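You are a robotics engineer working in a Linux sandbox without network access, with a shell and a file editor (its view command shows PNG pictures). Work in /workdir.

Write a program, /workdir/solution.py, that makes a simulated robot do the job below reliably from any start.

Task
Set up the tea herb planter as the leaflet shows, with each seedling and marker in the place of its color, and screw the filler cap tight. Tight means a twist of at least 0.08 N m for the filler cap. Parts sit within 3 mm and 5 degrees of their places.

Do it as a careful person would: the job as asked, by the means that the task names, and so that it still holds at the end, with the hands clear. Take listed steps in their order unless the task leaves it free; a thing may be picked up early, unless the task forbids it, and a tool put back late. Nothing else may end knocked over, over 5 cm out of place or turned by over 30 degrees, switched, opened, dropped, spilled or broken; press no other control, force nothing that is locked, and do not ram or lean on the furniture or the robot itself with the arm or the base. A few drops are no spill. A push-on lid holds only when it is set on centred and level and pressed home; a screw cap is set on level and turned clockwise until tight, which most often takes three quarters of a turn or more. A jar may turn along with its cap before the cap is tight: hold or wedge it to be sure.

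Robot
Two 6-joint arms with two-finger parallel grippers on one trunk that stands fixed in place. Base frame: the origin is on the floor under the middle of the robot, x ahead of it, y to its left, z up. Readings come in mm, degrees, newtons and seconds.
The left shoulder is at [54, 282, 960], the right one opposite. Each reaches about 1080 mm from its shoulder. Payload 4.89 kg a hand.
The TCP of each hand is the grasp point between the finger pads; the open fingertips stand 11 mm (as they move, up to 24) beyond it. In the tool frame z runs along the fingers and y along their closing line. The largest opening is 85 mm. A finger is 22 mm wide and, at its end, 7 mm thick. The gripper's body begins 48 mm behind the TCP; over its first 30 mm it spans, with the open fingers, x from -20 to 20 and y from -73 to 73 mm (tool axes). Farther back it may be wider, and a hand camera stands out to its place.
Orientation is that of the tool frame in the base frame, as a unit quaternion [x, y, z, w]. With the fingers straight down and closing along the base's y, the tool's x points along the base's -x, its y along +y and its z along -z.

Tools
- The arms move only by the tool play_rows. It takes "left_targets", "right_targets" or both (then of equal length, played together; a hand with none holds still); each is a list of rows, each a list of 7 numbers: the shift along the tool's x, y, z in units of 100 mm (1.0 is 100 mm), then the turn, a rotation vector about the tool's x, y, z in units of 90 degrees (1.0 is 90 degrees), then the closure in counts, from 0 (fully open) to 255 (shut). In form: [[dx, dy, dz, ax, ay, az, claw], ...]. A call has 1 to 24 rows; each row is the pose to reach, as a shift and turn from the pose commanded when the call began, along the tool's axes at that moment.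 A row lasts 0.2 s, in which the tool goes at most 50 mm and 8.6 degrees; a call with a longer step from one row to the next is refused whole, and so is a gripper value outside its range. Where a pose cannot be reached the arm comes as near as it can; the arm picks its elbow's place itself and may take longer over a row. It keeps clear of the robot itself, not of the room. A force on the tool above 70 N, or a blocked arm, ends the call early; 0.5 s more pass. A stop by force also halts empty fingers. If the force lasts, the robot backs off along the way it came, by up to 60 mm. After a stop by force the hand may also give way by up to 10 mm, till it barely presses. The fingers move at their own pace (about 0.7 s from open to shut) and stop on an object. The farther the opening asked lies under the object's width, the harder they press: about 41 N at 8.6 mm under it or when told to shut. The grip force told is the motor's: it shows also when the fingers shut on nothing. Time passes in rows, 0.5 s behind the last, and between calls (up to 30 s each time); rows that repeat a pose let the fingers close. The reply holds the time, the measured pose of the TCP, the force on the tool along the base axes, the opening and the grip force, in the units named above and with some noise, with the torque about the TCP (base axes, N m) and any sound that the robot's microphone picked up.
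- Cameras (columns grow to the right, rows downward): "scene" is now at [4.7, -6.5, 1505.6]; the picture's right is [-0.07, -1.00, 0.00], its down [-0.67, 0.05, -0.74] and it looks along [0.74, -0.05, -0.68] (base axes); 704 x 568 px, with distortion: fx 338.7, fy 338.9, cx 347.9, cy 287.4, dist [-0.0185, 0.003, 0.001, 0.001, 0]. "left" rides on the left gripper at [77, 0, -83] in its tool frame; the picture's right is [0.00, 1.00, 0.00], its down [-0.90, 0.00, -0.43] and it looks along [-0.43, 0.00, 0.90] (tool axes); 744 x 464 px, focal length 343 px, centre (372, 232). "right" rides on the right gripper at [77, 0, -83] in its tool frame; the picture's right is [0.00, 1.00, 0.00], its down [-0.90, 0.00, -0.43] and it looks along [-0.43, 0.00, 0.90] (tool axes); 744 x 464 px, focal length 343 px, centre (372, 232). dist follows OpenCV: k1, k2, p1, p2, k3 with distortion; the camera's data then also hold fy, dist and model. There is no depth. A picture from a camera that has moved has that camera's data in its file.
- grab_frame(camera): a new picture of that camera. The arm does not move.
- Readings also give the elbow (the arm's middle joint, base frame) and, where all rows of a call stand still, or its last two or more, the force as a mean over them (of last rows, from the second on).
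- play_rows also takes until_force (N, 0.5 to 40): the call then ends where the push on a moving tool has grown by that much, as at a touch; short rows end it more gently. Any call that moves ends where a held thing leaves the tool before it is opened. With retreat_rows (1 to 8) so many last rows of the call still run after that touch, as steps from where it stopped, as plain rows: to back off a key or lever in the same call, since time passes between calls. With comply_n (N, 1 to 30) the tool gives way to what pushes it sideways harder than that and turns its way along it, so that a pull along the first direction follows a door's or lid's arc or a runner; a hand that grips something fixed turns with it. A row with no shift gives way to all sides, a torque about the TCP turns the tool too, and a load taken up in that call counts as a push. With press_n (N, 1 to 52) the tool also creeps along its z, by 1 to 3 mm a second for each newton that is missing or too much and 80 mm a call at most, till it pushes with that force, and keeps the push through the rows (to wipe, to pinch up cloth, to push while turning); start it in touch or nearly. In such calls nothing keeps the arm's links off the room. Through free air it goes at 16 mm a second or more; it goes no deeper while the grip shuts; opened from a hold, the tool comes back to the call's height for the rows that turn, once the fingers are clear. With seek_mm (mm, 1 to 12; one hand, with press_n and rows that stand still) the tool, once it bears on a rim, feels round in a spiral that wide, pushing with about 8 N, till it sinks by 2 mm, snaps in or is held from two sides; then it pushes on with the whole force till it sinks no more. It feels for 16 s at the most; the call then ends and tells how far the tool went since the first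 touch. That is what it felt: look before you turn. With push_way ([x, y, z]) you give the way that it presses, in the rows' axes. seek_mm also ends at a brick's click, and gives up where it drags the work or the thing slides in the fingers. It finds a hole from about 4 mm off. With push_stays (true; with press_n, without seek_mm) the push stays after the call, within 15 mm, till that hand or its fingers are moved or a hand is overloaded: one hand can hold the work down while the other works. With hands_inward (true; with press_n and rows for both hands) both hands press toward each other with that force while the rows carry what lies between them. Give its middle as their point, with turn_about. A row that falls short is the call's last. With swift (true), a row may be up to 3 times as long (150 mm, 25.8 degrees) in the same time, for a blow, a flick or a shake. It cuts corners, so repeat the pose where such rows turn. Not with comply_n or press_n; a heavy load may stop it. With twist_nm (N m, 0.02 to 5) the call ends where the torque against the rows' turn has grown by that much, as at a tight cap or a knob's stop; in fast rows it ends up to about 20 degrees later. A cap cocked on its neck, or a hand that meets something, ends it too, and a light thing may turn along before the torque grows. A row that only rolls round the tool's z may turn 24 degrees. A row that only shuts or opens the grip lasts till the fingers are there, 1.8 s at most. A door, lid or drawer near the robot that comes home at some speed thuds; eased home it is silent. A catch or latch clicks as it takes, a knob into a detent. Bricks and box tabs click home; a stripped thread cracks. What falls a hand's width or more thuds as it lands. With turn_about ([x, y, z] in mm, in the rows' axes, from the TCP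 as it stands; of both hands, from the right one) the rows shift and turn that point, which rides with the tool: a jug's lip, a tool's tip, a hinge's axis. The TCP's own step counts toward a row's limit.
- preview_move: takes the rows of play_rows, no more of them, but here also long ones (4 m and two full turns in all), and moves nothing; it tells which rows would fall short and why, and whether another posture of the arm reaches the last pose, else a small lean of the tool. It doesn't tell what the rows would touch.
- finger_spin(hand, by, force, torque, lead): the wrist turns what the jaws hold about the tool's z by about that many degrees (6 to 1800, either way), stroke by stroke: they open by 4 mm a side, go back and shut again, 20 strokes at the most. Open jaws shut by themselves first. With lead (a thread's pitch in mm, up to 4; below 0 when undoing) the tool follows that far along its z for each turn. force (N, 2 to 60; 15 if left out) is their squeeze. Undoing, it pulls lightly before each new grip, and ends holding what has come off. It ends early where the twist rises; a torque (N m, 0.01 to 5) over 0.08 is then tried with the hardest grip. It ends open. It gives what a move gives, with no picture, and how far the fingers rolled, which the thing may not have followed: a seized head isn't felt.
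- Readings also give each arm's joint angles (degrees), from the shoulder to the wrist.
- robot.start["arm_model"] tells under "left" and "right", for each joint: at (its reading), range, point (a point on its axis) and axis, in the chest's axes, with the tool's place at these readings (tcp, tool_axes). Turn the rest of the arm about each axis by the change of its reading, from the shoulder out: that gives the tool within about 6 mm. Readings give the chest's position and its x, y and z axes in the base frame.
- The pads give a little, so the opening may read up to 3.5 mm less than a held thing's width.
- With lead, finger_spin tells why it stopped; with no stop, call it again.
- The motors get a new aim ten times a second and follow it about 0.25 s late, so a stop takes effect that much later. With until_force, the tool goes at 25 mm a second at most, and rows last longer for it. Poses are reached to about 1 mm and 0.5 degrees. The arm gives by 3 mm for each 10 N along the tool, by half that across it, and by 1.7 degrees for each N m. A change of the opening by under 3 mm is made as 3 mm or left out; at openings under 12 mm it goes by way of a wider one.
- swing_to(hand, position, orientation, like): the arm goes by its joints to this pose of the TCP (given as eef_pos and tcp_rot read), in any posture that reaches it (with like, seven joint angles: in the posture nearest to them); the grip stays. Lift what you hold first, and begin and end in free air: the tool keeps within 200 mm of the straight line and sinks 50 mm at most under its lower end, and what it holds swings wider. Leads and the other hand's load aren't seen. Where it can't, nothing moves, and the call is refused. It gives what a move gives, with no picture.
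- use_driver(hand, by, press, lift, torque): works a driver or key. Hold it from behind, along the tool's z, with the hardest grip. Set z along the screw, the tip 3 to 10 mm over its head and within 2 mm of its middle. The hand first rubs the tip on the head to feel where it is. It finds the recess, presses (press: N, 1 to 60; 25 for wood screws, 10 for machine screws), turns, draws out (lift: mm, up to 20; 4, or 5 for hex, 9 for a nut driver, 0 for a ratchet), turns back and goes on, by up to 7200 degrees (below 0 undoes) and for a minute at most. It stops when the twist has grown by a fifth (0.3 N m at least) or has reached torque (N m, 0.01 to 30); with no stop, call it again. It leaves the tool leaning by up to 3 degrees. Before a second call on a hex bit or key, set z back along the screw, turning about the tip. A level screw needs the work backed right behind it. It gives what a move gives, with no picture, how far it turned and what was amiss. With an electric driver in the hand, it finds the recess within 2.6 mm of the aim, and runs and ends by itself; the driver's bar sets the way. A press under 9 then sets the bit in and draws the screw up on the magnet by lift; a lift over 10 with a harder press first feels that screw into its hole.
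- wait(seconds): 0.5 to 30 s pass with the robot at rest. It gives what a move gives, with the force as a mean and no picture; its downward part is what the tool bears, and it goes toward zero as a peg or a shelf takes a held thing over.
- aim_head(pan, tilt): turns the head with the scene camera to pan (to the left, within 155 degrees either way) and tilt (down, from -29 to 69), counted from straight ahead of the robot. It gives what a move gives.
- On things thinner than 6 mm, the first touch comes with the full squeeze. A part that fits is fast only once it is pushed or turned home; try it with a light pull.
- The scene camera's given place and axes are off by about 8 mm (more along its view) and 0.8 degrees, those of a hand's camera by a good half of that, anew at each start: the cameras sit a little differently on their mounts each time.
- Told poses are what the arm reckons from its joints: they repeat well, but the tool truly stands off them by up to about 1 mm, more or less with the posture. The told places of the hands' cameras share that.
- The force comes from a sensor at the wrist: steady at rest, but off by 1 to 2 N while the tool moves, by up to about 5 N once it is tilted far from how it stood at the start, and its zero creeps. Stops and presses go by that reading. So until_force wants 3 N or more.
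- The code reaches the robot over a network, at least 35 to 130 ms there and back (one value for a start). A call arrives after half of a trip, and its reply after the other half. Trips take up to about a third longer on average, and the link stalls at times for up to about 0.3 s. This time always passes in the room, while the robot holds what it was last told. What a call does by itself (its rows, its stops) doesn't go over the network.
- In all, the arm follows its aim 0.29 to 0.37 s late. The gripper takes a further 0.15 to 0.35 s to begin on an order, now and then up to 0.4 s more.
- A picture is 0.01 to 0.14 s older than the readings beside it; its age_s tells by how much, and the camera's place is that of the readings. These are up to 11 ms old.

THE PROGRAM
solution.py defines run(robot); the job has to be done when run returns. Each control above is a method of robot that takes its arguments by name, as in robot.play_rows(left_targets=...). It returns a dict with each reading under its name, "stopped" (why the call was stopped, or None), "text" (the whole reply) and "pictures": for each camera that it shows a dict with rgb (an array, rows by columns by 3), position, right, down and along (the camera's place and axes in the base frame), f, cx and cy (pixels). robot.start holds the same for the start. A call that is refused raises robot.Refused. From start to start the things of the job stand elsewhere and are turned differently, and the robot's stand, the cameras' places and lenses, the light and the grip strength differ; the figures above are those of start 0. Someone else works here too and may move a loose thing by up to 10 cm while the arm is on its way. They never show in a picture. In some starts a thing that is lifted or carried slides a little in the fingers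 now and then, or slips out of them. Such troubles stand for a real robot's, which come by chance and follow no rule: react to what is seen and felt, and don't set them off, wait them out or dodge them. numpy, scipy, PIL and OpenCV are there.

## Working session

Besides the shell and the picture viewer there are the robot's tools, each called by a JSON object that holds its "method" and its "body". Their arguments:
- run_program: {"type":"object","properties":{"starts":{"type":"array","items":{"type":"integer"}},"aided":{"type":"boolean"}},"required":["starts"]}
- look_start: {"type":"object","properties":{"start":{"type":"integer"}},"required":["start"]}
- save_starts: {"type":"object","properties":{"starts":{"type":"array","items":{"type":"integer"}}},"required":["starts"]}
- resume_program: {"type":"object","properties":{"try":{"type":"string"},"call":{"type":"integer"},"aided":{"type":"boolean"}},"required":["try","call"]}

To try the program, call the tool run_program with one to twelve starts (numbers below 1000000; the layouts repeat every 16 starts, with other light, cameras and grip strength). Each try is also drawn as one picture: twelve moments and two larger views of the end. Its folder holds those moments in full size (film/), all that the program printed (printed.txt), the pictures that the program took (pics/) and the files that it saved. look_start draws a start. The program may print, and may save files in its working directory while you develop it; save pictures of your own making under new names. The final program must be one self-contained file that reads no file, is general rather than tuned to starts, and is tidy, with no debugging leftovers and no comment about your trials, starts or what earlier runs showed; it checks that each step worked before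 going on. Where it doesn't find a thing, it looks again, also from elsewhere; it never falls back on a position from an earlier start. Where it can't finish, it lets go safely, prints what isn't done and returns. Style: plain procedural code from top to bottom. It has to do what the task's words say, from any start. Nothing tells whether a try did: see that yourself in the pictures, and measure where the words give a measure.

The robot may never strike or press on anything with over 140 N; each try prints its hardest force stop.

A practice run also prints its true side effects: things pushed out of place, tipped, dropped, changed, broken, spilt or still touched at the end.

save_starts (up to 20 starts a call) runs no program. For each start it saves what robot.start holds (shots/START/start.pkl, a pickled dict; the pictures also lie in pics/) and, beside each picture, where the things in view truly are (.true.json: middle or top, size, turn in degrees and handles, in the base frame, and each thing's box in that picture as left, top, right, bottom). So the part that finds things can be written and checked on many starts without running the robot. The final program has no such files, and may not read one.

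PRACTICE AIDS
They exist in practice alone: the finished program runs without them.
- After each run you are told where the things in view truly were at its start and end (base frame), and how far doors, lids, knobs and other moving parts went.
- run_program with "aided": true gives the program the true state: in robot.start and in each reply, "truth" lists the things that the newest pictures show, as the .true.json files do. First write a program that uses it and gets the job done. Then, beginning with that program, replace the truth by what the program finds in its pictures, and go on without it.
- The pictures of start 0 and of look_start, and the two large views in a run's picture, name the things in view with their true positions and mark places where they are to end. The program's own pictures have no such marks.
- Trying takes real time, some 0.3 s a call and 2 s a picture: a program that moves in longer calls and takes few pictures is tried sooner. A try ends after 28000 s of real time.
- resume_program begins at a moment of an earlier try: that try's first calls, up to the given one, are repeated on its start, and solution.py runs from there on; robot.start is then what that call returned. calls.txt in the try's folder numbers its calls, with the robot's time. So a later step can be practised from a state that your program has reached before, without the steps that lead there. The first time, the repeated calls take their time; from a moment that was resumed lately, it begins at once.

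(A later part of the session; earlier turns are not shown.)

```bash
cd /workdir; cat src/c_see.py src/d_move.py
```

```text
# ---------------------------------------------------------------- seeing

CAMERA = pose(77, 0, -83, pitch=-25.54) @ pose(yaw=90)      # a hand's camera in its tool frame
MOUNT = {'left': np.eye(4), 'right': np.eye(4)}             # how each camera really sits on its mount
GAIN = {}                                                   # what evens out each camera's colours


def tip_depth(width):
    """How far the fingertips stand beyond the TCP."""
    return np.interp(width, [25, 38.5, 52.4, 65, 85], [24.2, 23, 21, 18, 11])


def finger_boxes(width):
    """The fingers and their linkages as ranges in the tool frame."""
    tip, w = tip_depth(width), width / 2
    left = [((-11, 11), (w, w + 7), (tip - 6, tip)),
            ((-11, 11), (w, w + 14), (tip - 40, tip - 6)),
            ((-14, 14), (w - 4, w + 32), (tip - 56, tip - 40)),
            ((-16, 16), (w - 4, min(w + 45, 75)), (-62, tip - 56))]
    return left + [(xs, (-ys[1], -ys[0]), zs) for xs, ys, zs in left]


def project(view, points, eye=None):
    p = put(inv(view['eye'] if eye is None else eye), points)
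    return view['f'] * p[..., :2] / np.maximum(p[..., 2:], 5) + view['centre']


def sample(image, uv):
    """Values of an image between its pixels; zero outside of it."""
    uv = np.clip(uv, -9, 2000).astype(np.float32)
    return cv2.remap(image, uv[..., 0], uv[..., 1], cv2.INTER_LINEAR)


def behind(view, bodies, margin=4):
    """The view without the parts of the picture that these convex bodies cover."""
    free = view['free'].copy()
    for points in bodies:
        hull = cv2.convexHull(np.clip(project(view, points), -3000, 3000).astype(np.int32))
        cv2.fillConvexPoly(free, hull, 0)
        cv2.polylines(free, [hull], True, 0, 2 * margin)
    return dict(view, free=free)


def even_out(rgb, hand):
    """The picture with its colours scaled so that the table has its own. The table is the bluest large area."""
    if hand not in GAIN:
        blueness = (rgb[..., 2] + 8) / (rgb[..., 0] + 8)
        GAIN[hand] = TABLE_RGB / np.median(rgb[blueness > np.quantile(blueness, 0.8)], axis=0)
    for _ in range(2):
        r, g, b = cv2.split(np.log((rgb * GAIN[hand] + 8) / (TABLE_RGB + 8)))
        table = (abs(r - g) < 0.07) & (abs(b - g) < 0.07) & (abs(g) < 0.6)
        if table.sum() > 8000:
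            GAIN[hand] = TABLE_RGB / np.median(rgb[table], axis=0)
    return (rgb * GAIN[hand]).astype(np.float32)


def make_view(picture, hand, tcp, width):
    """A hand camera's picture with its pose, its evened colours and the part that the fingers leave free."""
    rgb = picture['rgb'].astype(np.float32)
    burnt = cv2.GaussianBlur(rgb, (0, 0), 0.8).min(2) > 228
    rgb = even_out(rgb, hand)
    r, g, b = cv2.split(np.log(cv2.GaussianBlur(rgb, (0, 0), 0.8) + 8))
    tool = pose(*tcp)
    axes = np.array([picture['right'], picture['down'], picture['along']]).T
    tool[:3, :3] = Rotation.from_matrix(axes @ CAMERA[:3, :3].T).as_matrix()
    view = {'tool': tool, 'eye': tool @ CAMERA @ MOUNT[hand], 'f': picture['f'], 'rgb': rgb, 'burnt': burnt, 'likes': {},
            'centre': np.array([picture['cx'], picture['cy']]) - 0.5, 'free': np.ones(r.shape, np.float32),
            'tones': [(r + g + b) / 3 - np.log(TABLE_RGB + 8).mean(), r - g, b - g]}
    return behind(view, [put(tool, block(*box, step=99)) for box in finger_boxes(width)])


def likeness(view, colour):
    """How much each pixel looks like a colour, from 0 to 1."""
    if colour not in view['likes']:
        off = sum((np.maximum(np.maximum(low - tone, tone - high), 0) / soft) ** 2
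                  for tone, (low, high), soft in zip(view['tones'], COLOURS[colour], (0.12, 0.03, 0.03)))
        view['likes'][colour] = np.where(view['burnt'], colour == 'white', np.exp(-off)).astype(np.float32)
    return view['likes'][colour]


def outline(view, kind, T, floor=-np.inf):
    """The edges that a thing at pose T shows: per piece its points, their pixels, outward normals and colour."""
    pieces = []
    for points, colour, hole in SHAPES[kind]:
        points = points[put(T, points)[:, 2] > floor]
        if len(points) > 8:
            uv = project(view, put(T, points))
            distance = norm(put(T, points.mean(0)) - view['eye'][:3, 3])
            pieces.append((points, uv, ConvexHull(uv, qhull_options='QJ').equations, colour, hole, distance))
    edges = []
    for points, uv, sides, colour, hole, distance in pieces:
        gap = uv @ sides[:, :2].T + sides[:, 2]
        shown = gap.max(1) > -0.2
        normal = np.exp(4 * (gap - gap.max(1, keepdims=True))) @ sides[:, :2]
        normal *= (-1 if hole else 1) / (norm(normal, axis=1, keepdims=True) + 1e-9)
        if np.ptp(points[:, 2]) == 0:       # of a flat face, only the edges that hide their own side wall
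            shown &= ((project(view, put(T, points - [0, 0, 10])) - uv) * normal).sum(1) < 0
        for _, other_uv, other, other_colour, other_hole, other_distance in pieces:
            if other_uv is not uv and not hole and not other_hole and (other_colour == colour or other_distance < distance):
                shown &= (uv @ other[:, :2].T + other[:, 2]).max(1) > 0.5
        if colour and shown.any():
            edges.append((points[shown], uv[shown], normal[shown], colour))
    return edges


def match(view, kind, T, reach, floor=-np.inf):
    """Seeks each edge point within reach pixels: points, found pixels, normals, and how many were sought."""
    steps = np.arange(-reach - 3, reach + 3.1, 0.5)
    found, sought = [(np.zeros((0, 3)), np.zeros((0, 2)), np.zeros((0, 2)))], 0
    for points, uv, normal, colour in outline(view, kind, T, floor):
        line = uv[:, None] + steps[:, None] * normal[:, None]
        rgb, like, free = (sample(image, line) for image in (view['rgb'], likeness(view, colour), view['free']))
        if colour == 'clear':       # it draws whatever lies behind it toward its own tint
            like = -norm(rgb - TINT, axis=2) / 60
        slope = norm(rgb[:, 8:-4] - rgb[:, 4:-8], axis=2)
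        drop = np.maximum(like[:, :-12], like[:, 2:-10]) - np.minimum(like[:, 12:], like[:, 10:-2])
        score = slope * np.clip(drop, 0, 0.6) * (free[:, :-12] > 0.99) * (free[:, 12:] > 0.99)
        best = (score * np.exp(-(steps[6:-6] / (reach + 2)) ** 2)).argmax(1)[:, None]
        near = abs(np.arange(slope.shape[1]) - best) <= 4
        weight = np.maximum(slope - 0.6 * (slope * near).max(1, keepdims=True), 0) * near + 1e-9
        shift = weight @ steps[6:-6] / weight.sum(1)
        seen = free[:, len(steps) // 2 - 6:len(steps) // 2 + 7].min(1) > 0.99
        good = seen & (score.max(1) > 3)
        found.append((points[good], (uv + shift[:, None] * normal)[good], normal[good]))
        sought += seen.sum()
    return [np.vstack(column) for column in zip(*found)] + [sought]


def misses(view, matched, T, eye=None):
    points, uv, normal, _ = matched
    return ((project(view, put(T, points), eye) - uv) * normal).sum(1)


def fit(views, kind, T, slack, frame=None, reach=10, floor=-np.inf):
    """Lays a thing's outline on the pictures. Its pose may change along and about the axes of frame (its own if
    none is given) by about slack. Returns the pose and the share of the outline that lies on edges."""
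    frame = T if frame is None else frame
    rest = inv(frame) @ T
    slack = np.array(slack, float)
    free = slack > 0

    def moved(q):
        change = np.zeros(6)
        change[free] = q[:-1] * slack[free]
        return frame @ pose(*change) @ rest

    def errors(q):
        return np.concatenate([misses(v, m, moved(q)) + 0.2 * q[-1] for v, m in zip(views, matched)] + [q])

    q = np.zeros(free.sum() + 1)        # the last one lets blur swell the outline
    for span in (reach, reach, reach // 2 + 1, 4, 3):
        matched = [match(view, kind, moved(q), span, floor) for view in views]
        q = least_squares(errors, q, loss='soft_l1', f_scale=0.15 * span, max_nfev=12).x
    on_edge = (abs(errors(q)[:-len(q)]) < 1.5).sum()
    return moved(q), on_edge / max(sum(m[3] for m in matched), 16)


def search(views, kind, rest, xs, ys, yaws=(0,), step=2.5, floor=-np.inf):
    """Likely poses of a thing within the ranges xs and ys, best first. It stands or lies as in the pose rest. Level by
    level, the pictures are laid on a plan of the table and compared with the thing's cross-section."""
    pad = int(max(norm(put(rest, points)[:, :2], axis=1).max() for points, _, _ in SHAPES[kind]) / step) + 8
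    x, y = np.meshgrid(*(np.arange(a - pad * step, b + pad * step, step) for a, b in (xs, ys)))
    colour = SHAPES[kind][0][1]
    pieces = [(put(rest, points), hole) for points, c, hole in SHAPES[kind] if c == colour]
    heights = np.vstack([points for points, _ in pieces])[:, 2]
    top, bottom = heights.max(), max(floor, heights.min())
    total, count = np.zeros((len(yaws),) + x.shape, np.float32), 0
    for z in np.linspace(top - 1, bottom + 1, 4) if top > bottom + 2 else [top]:
        slices = [(points[abs(points[:, 2] - z) < 4], hole) for points, hole in pieces if min(abs(points[:, 2] - z)) < 4]
        if not slices:
            continue
        like, seen = 0, 0
        for view in views:
            uv = project(view, np.dstack([x, y, 0 * x + z]))
            like = like + sample(likeness(view, colour) * view['free'], uv)
            seen = seen + sample(view['free'], uv)
        plan = ((like + 0.03) / (seen + 0.1)).astype(np.float32)
        for k, yaw in enumerate(yaws):
            mask = np.zeros((2 * pad + 1,) * 2, np.float32)
            for points, hole in slices:
                corners = np.round(put(pose(yaw=yaw), points)[:, :2] / step + pad).astype(np.int32)
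                cv2.fillConvexPoly(mask, cv2.convexHull(corners), 0 if hole else 1)
            rim = cv2.dilate(mask, np.ones((9, 9))) - mask
            total[k] += cv2.filter2D(plan, -1, mask / mask.sum() - 0.6 * rim / rim.sum())
        count += 1
    score = (total.max(0) / count)[pad:-pad, pad:-pad]
    peaks = np.argwhere((score > 0.2) & (score == cv2.dilate(score, np.ones((9, 9)))))
    peaks = sorted(peaks, key=lambda ij: -score[tuple(ij)])
    return [pose(x[i, j], y[i, j], yaw=yaws[total[:, i, j].argmax()]) @ rest for i, j in np.reshape(peaks, (-1, 2))[:12] + pad]


def calibrate(hand, views, deck):
    """Finds how the camera sits on its mount from pictures of the deck; returns the deck's pose and the mean miss."""
    matched = []
    for view in views:
        T = deck
        for reach in (20, 8):
            T, _ = fit([view], 'deck', T, [8, 8, 8, 1, 1, 1], view['eye'], reach)
        matched.append(match(view, 'deck', T, 3))

    def errors(q):
        rows = [misses(v, m, deck @ pose(*q[6:12]), v['eye'] @ pose(*q[:6])) + q[12] for v, m in zip(views, matched)]
        return np.concatenate(rows + [q / [8, 8, 8, 1, 1, 1, 50, 50, 0.1, 0.1, 0.1, 20, 1]])

    result = least_squares(errors, np.zeros(13), loss='soft_l1', f_scale=0.4)
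    MOUNT[hand] = MOUNT[hand] @ pose(*result.x[:6])
    return deck @ pose(*result.x[6:12]), np.median(abs(result.fun))


def cover(views, kind, T, shifts, floor=-np.inf):
    """How much of a thing at pose T, moved by each of the shifts, shows its colours in the pictures."""
    total, seen = np.zeros(len(shifts)), 8.0
    pieces = [(points, colour) for points, colour, _ in SHAPES[kind] if colour]
    for points, colour in pieces:
        inner = put(T, 0.85 * points[::len(points) // 40] + 0.15 * points.mean(0))
        inner = inner[inner[:, 2] > floor]
        for view in views if len(inner) else []:
            uv = project(view, inner + shifts[:, None])
            likes = {c: sample(likeness(view, c), uv) for _, c in pieces}
            free = sample(view['free'], uv)
            total += (free * (likes[colour] + np.max(list(likes.values()), 0)) / 2).sum(1)
            seen += free.sum(1)
    return total / seen


# ---------------------------------------------------------------- moving

READINGS = {}
OPENING = {'left': 85.0, 'right': 85.0}
CLEAR = TABLE + 148          # above everything on the table
SIDE = {'left': 1, 'right': -1}
SHOULDER = {'left': np.array([60, 420, 960]), 'right': np.array([60, -420, 960])}
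HAND_BOXES = [((-20, 20), (-40, 40), (-62, -48)), ((-23, 23), (-78, 78), (-95, -62)), ((-43, 43), (-43, 43), (-200, -95)),
              ((60, 104), (-18, 18), (-121, -77)), ((-60, -28), (-19, 19), (-126, -77))]
WRIST_JOINT = lathe((1, -56), (30, -48), (48, -30), (56, 0))[::3]
LOST = 'left the tool'       # in the reply to a move in which the load fell
BLOCKED = 2000               # the cost of a pose in which the hand would touch something


class Trouble(Exception):
    """A step that did not work."""


def tool_pose(hand):
    T = pose(*READINGS[hand + '_eef_pos'])
    T[:3, :3] = Rotation.from_quat(READINGS[hand + '_tcp_rot']).as_matrix()
    return T


def wrist_joints(hand, tool):
    """Where the wrist's joints are at a pose of the tool, from the tool to the forearm."""
    wrist = put(tool, [0, 0, -242])
    x, y, _ = wrist - SHOULDER[hand]
    heading = np.arctan2(y, x) + SIDE[hand] * np.arcsin(134 / np.hypot(x, y))
    across = np.array([-np.sin(heading), np.cos(heading), 0])
    link = np.cross(tool[:3, 2], across)
    middle = wrist - 100 * link / norm(link)
    return wrist, middle, middle + 134 * SIDE[hand] * across


def arm_state(hand, tool):
    """The arm's heading, its stretch from shoulder to wrist, and its wrist's roll and sideways bend at a pose."""
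    wrist, middle, forearm = wrist_joints(hand, tool)
    across, link = SIDE[hand] * (forearm - middle) / 134, wrist - middle
    heading = np.degrees(np.arctan2(-across[0], across[1]))
    roll = np.degrees(np.arctan2(link @ tool[:3, 1], -link @ tool[:3, 0]))
    return heading, norm(forearm - SHOULDER[hand]), roll, np.degrees(np.arcsin(across @ tool[:3, 2]))


def reachable(hand, tool):
    _, stretch, roll, bend = arm_state(hand, tool)
    return 350 < stretch < 803 and abs(roll) < 166 and abs(bend) < 55


def drawn_in(hand, tool):
    """The pose, brought toward the shoulder as far as needed to be in easy reach."""
    while arm_state(hand, tool)[1] > 790:
        tool = pose(*0.01 * (SHOULDER[hand][:2] - tool[:2, 3])) @ tool
    return tool


def yaw_and_lean(hand, tool):
    """As for fingers_down, with the yaw counted the way that the wrist can turn."""
    heading = arm_state(hand, tool)[0]
    yaw = heading + wrap(np.degrees(np.arctan2(-tool[0, 1], tool[1, 1])) - heading)
    ahead, _, up = put(pose(yaw=-yaw), tool[:3, 2])
    return np.array([yaw, np.degrees(np.arctan2(ahead, -up))])


def play(robot, hand, path, **options):
    """Plays poses as rows, unless they bring the wrist to a limit, where the arm would swing into another posture."""
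    if (np.abs([arm_state(hand, T)[2:] for T in path]) > [173, 59]).any():
        raise Trouble(f'the {hand} wrist does not turn that far')
    start = inv(tool_pose(hand))
    claw = int(round(255 * (1 - OPENING[hand] / 85)))
    rows = [[*((start @ T)[:3, 3] / 100).tolist(), *(turn_of(start @ T) / 90).tolist(), claw] for T in path]
    READINGS.update(robot.play_rows(**{hand + '_targets': rows}, **options))
    return READINGS['stopped']


def move(robot, hand, *stops, step=40.0, **options):
    """Goes straight from stop to stop. Returns why it ended early: at a touch, or as the hand lost its load."""
    path = [tool_pose(hand)]
    for stop in stops:
        start = path[-1]
        shift, turn = stop[:3, 3] - start[:3, 3], turn_of(inv(start) @ stop)
        count = int(max(norm(shift) / step, norm(turn) / 7.5)) + 1
        path += [pose(*shift * k / count) @ start @ pose(0, 0, 0, *turn * k / count) for k in range(1, count + 1)]
    path = path[1:] + path[-1:]
    for first in range(0, len(path), 22):
        rows = path[first:first + 22]
        stopped = play(robot, hand, rows, **options)
        if stopped and (options or LOST in stopped):
            return stopped
        error = inv(rows[-1]) @ tool_pose(hand)
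        miss = norm(error[:3, 3])
        if miss > 9 or norm(turn_of(error)) > 4:
            raise Trouble(f'the {hand} hand did not get where it was sent: {stopped or "out of reach"}')
    if miss > 2.5 and not options:
        play(robot, hand, path[-2:])
    return ''


def settle(robot, hand, tool):
    """Goes to a pose and takes out what error is left."""
    for _ in range(3):
        move(robot, hand, tool, step=20)
        error = inv(tool) @ tool_pose(hand)
        if norm(error[:3, 3]) < 0.35 and norm(turn_of(error)) < 0.25:
            return


def way(hand, start, end, shift, turn):
    """Poses in easy reach between two poses of the tool, about that shift and turn apart."""
    start, end = (np.r_[T[:3, 3], yaw_and_lean(hand, T)] for T in (start, end))
    count = int(max(norm((end - start)[:3]) / shift, norm((end - start)[3:]) / turn)) + 2
    poses = []
    for x, y, z, yaw, lean in np.linspace(start, end, count)[1:-1]:
        while abs(arm_state(hand, pose(x, y, z) @ fingers_down(yaw, lean))[3]) > 50:
            lean *= 0.98
        poses.append(drawn_in(hand, pose(x, y, z) @ fingers_down(yaw, lean)))
    return poses


def travel(robot, hand, tool):
    """Takes the empty hand to a pose by way of the free air."""
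    start, end = (at_height(T, max(T[2, 3], CLEAR + 30)) for T in (tool_pose(hand), tool))
    if tool_pose(hand)[2, 3] < start[2, 3] - 3:
        move(robot, hand, start, step=25)
    move(robot, hand, *way(hand, start, end, 110, 30), end)
    if tool[2, 3] < end[2, 3]:
        move(robot, hand, tool, step=25)


def set_fingers(robot, hand, width):
    """Opens or shuts the fingers; returns the opening that they came to."""
    if width != OPENING[hand]:
        OPENING[hand] = width
        for _ in range(3):
            if not play(robot, hand, [tool_pose(hand)] * 2):
                break
    return READINGS[hand + '_grip_width']


def look(robot, hand):
    picture = robot.grab_frame(camera=hand)['pictures'][hand]
    return make_view(picture, hand, READINGS[hand + '_eef_pos'], READINGS[hand + '_grip_width'])


def park(robot, hand):
    rest = pose(640, 420 * SIDE[hand], 1000) @ fingers_down(0)
    if norm(tool_pose(hand)[:3, 3] - rest[:3, 3]) > 10:
        travel(robot, hand, rest)


@lru_cache
def hand_skin(width):
    return np.vstack([block(*box, step=5, faces=True) for box in finger_boxes(width)]
                     + [block(*box, step=10, faces=True) for box in HAND_BOXES])


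def hand_points(hand, tool, width):
    """Points all over the hand and the wrist's joints."""
    return np.vstack([put(tool, hand_skin(width))] + [joint + WRIST_JOINT for joint in wrist_joints(hand, tool)])


def bodies_of(things):
    return [put(T, skin(shape)) for kind, T in things for shape in SOLIDS[kind]]


def obstacles(things):
    """The solids of these things, each with its pose and the corners of a roomy box round it."""
    shapes = [(shape, T) for kind, T in things for shape in SOLIDS[kind]]
    return [(shape, T, body.min(0) - 16, body.max(0) + 16) for (shape, T), body in zip(shapes, bodies_of(things))]


def gaps(points, solids):
    """How near the points come to each of those solids that they come near at all."""
    points, found = points[points[:, 2] < CLEAR], [99.0]
    if len(points):
        lowest, highest = points.min(0), points.max(0)
        for shape, T, low, high in solids:
            if (low < highest).all() and (high > lowest).all():
                near = points[((points > low) & (points < high)).all(1)]
                found.append(norm(away_from(shape, (near - T[:3, 3]) @ T[:3, :3]), axis=1).min(initial=99))
    return np.array(found)


def best_pose(hand, frames, grasp, width, solids, limit):
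    """Of these frames, the one in which the tool's pose grasp is in reach, most upright and has the most room.
    Returns its cost and the frame, or None in its stead if all cost more than the limit."""
    choices = []
    for frame in frames:
        tool = frame @ grasp
        if abs(tool[2, 1]) < 0.6 and tool[2, 2] < 0.1 and reachable(hand, tool):
            yaw, lean = yaw_and_lean(hand, tool)
            choices.append((abs(yaw) / 30 + abs(lean) / 4 + max(0, lean - 20) / 2 + 60 * abs(tool[2, 1]), frame))
    best = (limit, None)
    for cost, frame in sorted(choices, key=lambda choice: choice[0]):
        tool = frame @ grasp
        if cost < best[0] and reachable(hand, at_height(tool, max(CLEAR + 30, tool[2, 3] + 60))):
            room = gaps(hand_points(hand, tool, width), solids)
            cost += (np.maximum(12 - room, 0) ** 2).sum() + BLOCKED * (room.min() < 0.5)
            best = min(best, (cost, frame), key=lambda choice: choice[0])
    return best


def carry(robot, hand, tool, load, solids):
    """Brings the tool over a pose, rising only as far as the hand and its load, points in the tool's frame, need to
    clear the solids. Returns why the move was stopped, if it was."""
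    stops = [tool_pose(hand)]
    for T in stops + way(hand, stops[0], tool, 20, 6) + [tool]:
        T = at_height(T, max(stops[-1][2, 3], tool[2, 3] + 8 if T is tool else 0))
        while gaps(np.vstack([hand_points(hand, T, round(OPENING[hand])), put(T, load)]), solids).min() < 14:
            T = pose(z=3) @ T
        if T[2, 3] > stops[-1][2, 3] + 1:
            stops.append(at_height(stops[-1], T[2, 3]))
        stops.append(T)
    return move(robot, hand, *stops[1:], step=24)
```

```bash
cd /workdir; cat src/e_find.py
```

```text
# ---------------------------------------------------------------- finding things

FIXED = {}          # the poses of the deck, the trough and the rack, as last seen
PLACED = []         # (kind, pose on the deck) of the parts that are in their places
LOOSE = []          # (kind, pose) of the parts that wait for their turn, as last seen
BIG = ['deck', 'trough', 'rack']
KIT = {'left': ['strainer', 'cap'] + ['pot', 'dome'] * 4,        # the parts on the table, and those in the rack
       'right': [herb + part for part in (' seedling', ' marker') for herb in HERBS] + ['gauge']}
OTHER = {'left': 'right', 'right': 'left'}
LOOKOUTS = {        # x, y, z, yaw and lean of the tool
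    'left': [(740, 220, 1040, 0, 0), (860, 280, 1000, 0, 14), (800, 420, 1030, 0, 5), (900, 160, 1000, 0, 25)],
    'right': [(790, -350, 1030, 0, 0), (860, -410, 1000, 0, 5), (740, -220, 1040, 0, 0), (900, -280, 1000, 0, 25)],
}


def look_from(robot, hand, x, y, z, yaw, lean):
    if tool_pose(hand)[2, 3] < CLEAR:
        move(robot, hand, at_height(tool_pose(hand), CLEAR + 30), step=25)
    OPENING[hand] = 85
    travel(robot, hand, drawn_in(hand, pose(x, y, z) @ fingers_down(yaw, lean)))
    return look(robot, hand)


def on_planter():
    return [(kind, FIXED['deck'] @ seat) for kind, seat in PLACED]


def set_up():
    return [('table', pose(z=TABLE))] + list(FIXED.items()) + on_planter()


def home_of(kind):
    return 'left' if kind in KIT['left'] else 'right'


def still_wanted(kind):
    return (KIT['left'] + KIT['right']).count(kind) - sum(k == kind for k, _ in PLACED)


def middle_of(kind, T):
    return put(T, SHAPES[kind][0][0].mean(0))


def on_table(points):
    return (abs(points[..., 0] - 905) < 245) & (abs(points[..., 1] + 30) < 590)


def ground(point):
    """The height of the table, the rack or the planter under a point."""
    column = np.linspace([*point[:2], TABLE], [*point[:2], CLEAR], 297)
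    inside = [~away_from(shape, put(inv(T), column)).any(1) for kind, T in set_up() for shape in SOLIDS[kind]]
    return column[np.any(inside, 0), 2].max()


def floor_of(kind, T):
    """The height under which a part is hidden in whatever holds it."""
    return -np.inf if kind in BIG + ['dome', 'cap'] else ground(middle_of(kind, T)) - 1


def refit(views, kind, T, reach=12):
    """Lays a thing's outline on the pictures once more, letting it shift along the table."""
    slack = [20, 20, 0, 0, 0, 5] if kind in BIG else [5, 5, 0, 0, 0, 0]
    return fit(views, kind, T, slack, pose(*T[:3, 3]), reach, floor_of(kind, T))


def find_parts(views, hand, near=None):
    """The parts in view that stand as they came, on the table for the left hand or in the rack for the right one."""
    xs, ys = ((640, 1140), (-640, 560)) if near is None else near[:2, 3:] + [-130, 130]
    rest, floor, found = pose(z=TABLE), -np.inf, []
    if hand == 'right':
        xs, ys = FIXED['rack'][:2, 3:] + [-130, 130]
        rest, floor = pose(z=TABLE + 5, yaw=yaw_of(FIXED['rack'])), TABLE + 23
    views = [behind(view, bodies_of(on_planter())) for view in views]
    for kind in filter(still_wanted, dict.fromkeys(KIT[hand])):
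        guesses = [T for T in search(views, kind, rest, xs, ys, floor=floor) if hand == 'right' or ground(T[:3, 3]) == TABLE]
        fits = [refit(views, kind, T, 8) for T in guesses]
        best = []
        for T, share in sorted(fits, key=lambda f: -f[1]):
            if share > 0.55 and all(norm(T[:3, 3] - other[:3, 3]) > 15 for other in best):
                best.append(T)
        found += [(kind, T) for T in best[:still_wanted(kind)]]
    return found


def find_big(views, kind, z):
    """The pose of the deck, the trough or the rack at that height, or None."""
    guesses = search(views, kind, pose(z=z), (640, 1140), (-640, 560), range(-60, 61, 4), 4)
    fits = [refit(views, kind, guess) for guess in guesses[:3]]
    if kind in FIXED:
        T, share = refit(views, kind, pose(*FIXED[kind][:2, 3], z, yaw=yaw_of(FIXED[kind])), 6)
        fits.append((T, share + 0.1 * (share > 0.5)))
    T, share = max(fits + [(None, 0.55)], key=lambda f: f[1])
    return T


def locate_big(robot, hand, kind, z):
    """Looks for the deck, the trough or the rack from one place after another."""
    for spot in ([] if kind == 'rack' else [(830, 150 * SIDE[hand], 1000, 0, 14)]) + LOOKOUTS[hand]:
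        T = find_big([behind(look_from(robot, hand, *spot), bodies_of(on_planter()) if kind == 'rack' else [])], kind, z)
        if T is not None:
            FIXED[kind] = T
            return
    raise Trouble(f'the {kind} is nowhere to be seen')


def survey(robot, hand, wanted):
    """Looks over the hand's side of the table, from more places as long as the wanted kind isn't seen."""
    park(robot, OTHER[hand])
    views = [look_from(robot, hand, *LOOKOUTS[hand][0])]
    for spot in LOOKOUTS[hand][1:]:
        views = [views[-1], look_from(robot, hand, *spot)]
        rack = find_big(views, 'rack', TABLE) if hand == 'right' else None
        if rack is not None:
            FIXED['rack'] = rack
        LOOSE[:] = [(kind, T) for kind, T in LOOSE if kind not in KIT[hand]] + find_parts(views, hand)
        if any(kind == wanted for kind, _ in LOOSE):
            return


def study_deck(robot, hand):
    """Looks at the lying deck from several sides, which tells how the hand's camera sits."""
    park(robot, OTHER[hand])
    side = SIDE[hand]
    for y, z in ((180, 1040), (60, 1060), (260, 1060)):
        views = [look_from(robot, hand, 740, side * y - 60, z, 0, 0)]
        guesses = search(views, 'deck', pose(z=TABLE + 16), (640, 1000), (-300, 200), range(-60, 61, 4), 4)
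        if guesses:
            deck = refit(views, 'deck', guesses[0])[0]
            for x, y, z, yaw, lean in ((0, 190, 140, 0, 0), (30, 90, 140, 80, 0), (10, 10, 140, 20, -15),
                                       (0, -70, 150, 0, 20), (30, 50, 145, -110, 0)):
                views.append(look_from(robot, hand, *put(deck, [x, side * y, z + 25]), side * yaw, lean))
            FIXED['deck'], miss = calibrate(hand, views, deck)
            if miss < 0.5:
                return
    raise Trouble(f'the {hand} hand does not see the deck well')


def locate_deck(view, hidden=()):
    """Measures the seated deck anew, as the planter slides easily. Returns whether it was seen well."""
    view = behind(view, bodies_of(on_planter() + list(hidden)), 6)
    T, share = fit([view], 'deck', pose(*FIXED['deck'][:2, 3], TABLE + 80, yaw=yaw_of(FIXED['deck'])),
                   [8, 8, 0.5, 0.05, 0.05, 2], reach=12)
    if share > 0.6:
        FIXED['deck'], FIXED['trough'] = T, T @ pose(z=-80)
    return share > 0.6


# ---------------------------------------------------------------- finding a part that has gone astray

def look_round(robot, hand, point):
    """Three pictures of a place, from different sides."""
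    park(robot, OTHER[hand])
    z = max(point[2] + 120, CLEAR + 30)
    back = 0.55 * (z + 83 - point[2]) - 77
    return [look_from(robot, hand, *put(pose(*point[:2], z, yaw=yaw), [-back, 0, 0]), yaw, 0) for yaw in (0, -110, 110)]


def find_fallen_deck(robot):
    """Finds the deck wherever it has got to: on the table, on the trough or leaning against it."""
    for x, y in (FIXED['deck'][:2, 3], (780, -200), (780, 100)):
        views = look_round(robot, 'right', np.array([x, y, TABLE + 100]))
        fits = [(None, 0.6)]
        for z, tilts in ((16, [0]), (50, [-30, 30]), (85, [0, -15, 15])):
            for guess in search(views, 'deck', pose(z=TABLE + z), (600, 1100), (-400, 300), range(-60, 61, 4), 4)[:1]:
                for tilt in tilts:
                    T = guess @ pose(pitch=tilt)
                    for reach in (24, 12):
                        T, share = fit(views, 'deck', T, [20, 20, 20, 5, 15, 5], reach=reach)
                    fits.append((T, share))
        T, _ = max(fits, key=lambda f: f[1])
        if T is not None:
            FIXED['deck'] = T
            return
    raise Trouble('the deck is nowhere to be seen')


def colour_spots(views, kind, point):
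    """The places round a point where the pictures agree on a part's colour, best first."""
    colour = SHAPES[kind][0][1]
    alike = [(k, T) for k, T in on_planter() + LOOSE if SHAPES[k][0][1] in (NEUTRAL if colour in NEUTRAL else [colour])]
    grid = np.stack(np.meshgrid(np.arange(-240, 241, 6.0) + point[0], np.arange(-240, 241, 6.0) + point[1],
                                np.arange(TABLE + 3, CLEAR, 6), indexing='ij'), -1)
    like, seen = 0, 0.5
    for view in views:
        view, eye = behind(view, bodies_of(alike)), view['eye'][:3, 3]
        uv = project(view, grid.reshape(-1, *grid.shape[2:]))
        backdrop = on_table(eye + (grid - eye) * (TABLE - eye[2]) / (grid[..., 2:] - eye[2])).reshape(uv.shape[:2])
        like = like + backdrop * sample(likeness(view, colour) * view['free'], uv)
        seen = seen + backdrop * sample(view['free'], uv)
    score = gaussian_filter((like / seen).reshape(grid.shape[:3]) ** 2, 1.3)
    points, score = grid[score > 0.02], score[score > 0.02]
    gap = np.min([norm(away_from(shape, put(inv(T), points)), axis=1) for shape, T, _, _ in obstacles(set_up())], 0)
    score *= (gap > 0) * (gap < 40)
    spots = []
    while len(spots) < 4 and score.any():
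        distance = norm(points - points[score.argmax()], axis=1)
        spots.append(np.average(points, 0, score ** 2 * (distance < 30)))
        score[distance < 50] = 0
    return spots


def in_the_clear(view, point):
    """The view without the known things that stand between the camera and a point."""
    front = []
    for shape, T, _, _ in obstacles(set_up()[1:] + LOOSE):
        here, eye = put(inv(T), [point, view['eye'][:3, 3]])
        step = away_from(shape, here)
        if (eye - here + step) @ step < 0:
            front.append(put(T, skin(shape)))
    return behind(view, front, 2)


def resting(kind, T, z):
    """The pose, raised or lowered till the part touches that height."""
    return pose(z=z - min(put(T, points)[:, 2].min() for points, _, _ in SHAPES[kind])) @ T


def is_bare(point, radius):
    """Whether nothing known stands on the table round a point."""
    disc = np.vstack([lathe((r, TABLE + 10), at=point) for r in np.linspace(5, radius, 5)])
    return gaps(disc, obstacles(set_up()[1:] + LOOSE)).min() > 5


def cap_is_reversed(views, T):
    """Whether the cap's mouth is at the end where pose T has its top. A mouth is darker inside than at its rim."""
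    vote = 0
    for view, (z, outward) in product(views, ((0, -1), (27, 1))):
        eye = put(inv(T), view['eye'][:3, 3]) - [0, 0, z]
        rings = project(view, put(T, [lathe((21, z)), lathe((13, z))]))
        rim, inside = sample(view['tones'][0], rings)
        hollow = np.mean((np.minimum(abs(rim - inside), 0.3) - 0.1) * sample(view['free'], rings).min(0))
        vote += outward * max(outward * eye[2] / norm(eye) - 0.15, 0) * hollow
    return vote > 0


def any_pose(views, kind, point):
    """The pose in which a part near a point fits the pictures best, and how well it does. On the bare table it
    can only lie level; among other things it may lean at any tilt, or be sunk in a hole."""
    views = [in_the_clear(view, point) for view in views]
    name = kind.split()[-1]
    middle = np.vstack([points for points, colour, _ in SHAPES[kind] if colour == SHAPES[kind][0][1]]).mean(0)
    shifts = np.stack(np.meshgrid(*[np.linspace(-12, 12, 5)] * 3), -1).reshape(-1, 3)
    tilts = [(tilt, True) for tilt in RESTS[name]]
    if not is_bare(point, 45):
        tilts += [(tilt, False) for tilt in range(0, 181, 30)]
    fits = []
    for tilt, level in tilts:
        guesses = []
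        for yaw in range(0, 360, 20 if tilt % 180 else 360):
            for roll in range(0, 180, 30 if name == 'marker' and not level else 180):
                T = pose(*point, yaw=yaw) @ pose(pitch=tilt) @ pose(yaw=roll) @ pose(*-middle)
                T, steps = (resting(kind, T, ground(point)), shifts[2::5]) if level else (T, shifts)
                shares = cover(views, kind, T, steps)
                guesses.append((shares.max(), pose(*steps[shares.argmax()]) @ T))
        for _, T in sorted(guesses, key=lambda guess: -guess[0])[:9 if level else 3]:
            slack = [10, 10, 0, 0, 0, 20] if level else [10, 10, 10, 20, 20, 20] if tilt else [10, 10, 10, 0, 0, 20]
            for reach in (12, 6):
                T, share = fit(views, kind, T, slack, pose(*put(T, middle)), reach, floor_of(kind, T))
            share *= cover(views, kind, T, np.zeros((1, 3)), floor_of(kind, T))[0] ** (0.1 if name == 'dome' else 0.5)
            sunk = resting(kind, T, TABLE)[2, 3] > T[2, 3] + 4
            fits.append((T, share * (0.5 if sunk else 1 if level or not tilt else 0.9)))
    T, share = max(fits, key=lambda f: f[1])
    if name == 'cap' and cap_is_reversed(views, T):
        T = T @ pose(z=27, pitch=180)
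    if name != 'marker':
        T = pose(*T[:3, 3], yaw=np.degrees(np.arctan2(T[1, 2], T[0, 2]))) @ pose(pitch=tilt_of(T))
    return T, share


def hunt(robot, hand, kind, points):
    """Finds a part that has fallen or been moved, however it lies: first round these points, then all over the table."""
    elsewhere = [('left', (790, 250)), ('right', (790, -350)), ('right', (760, -60)), ('left', (960, 120)),
                 ('right', (960, -250)), ('left', (900, 430))]
    places = [(hand, point[:2]) for point in points] + sorted(elsewhere, key=lambda place: place[0] != hand)
    tried, best = [], (0, None, None)
    for (hand, place), enough in zip(places, np.linspace(0.62, 0.45, len(places))):
        place = np.r_[place, ground(place) + 15]
        wide = look_round(robot, hand, place)
        fits = [(*any_pose(wide, kind, spot), spot) for spot in colour_spots(wide, kind, place)]
        for T, share, spot in sorted(fits, key=lambda f: -f[1])[:2]:
            if norm(spot - place) > 45:
                if any(norm(spot - other) < 25 for other in tried):
                    continue
                tried.append(spot)
                close = look_round(robot, hand, spot)
                spot = min(colour_spots(close, kind, spot) + [spot + 20], key=lambda near: norm(near - spot))
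                T, share = any_pose(close, kind, spot)
            best = max(best, (share, hand, T), key=lambda found: found[0])
            if best[0] > enough:
                break
        if best[0] > enough:
            return best[1:]
    raise Trouble(f'the {kind} is nowhere to be seen')
```

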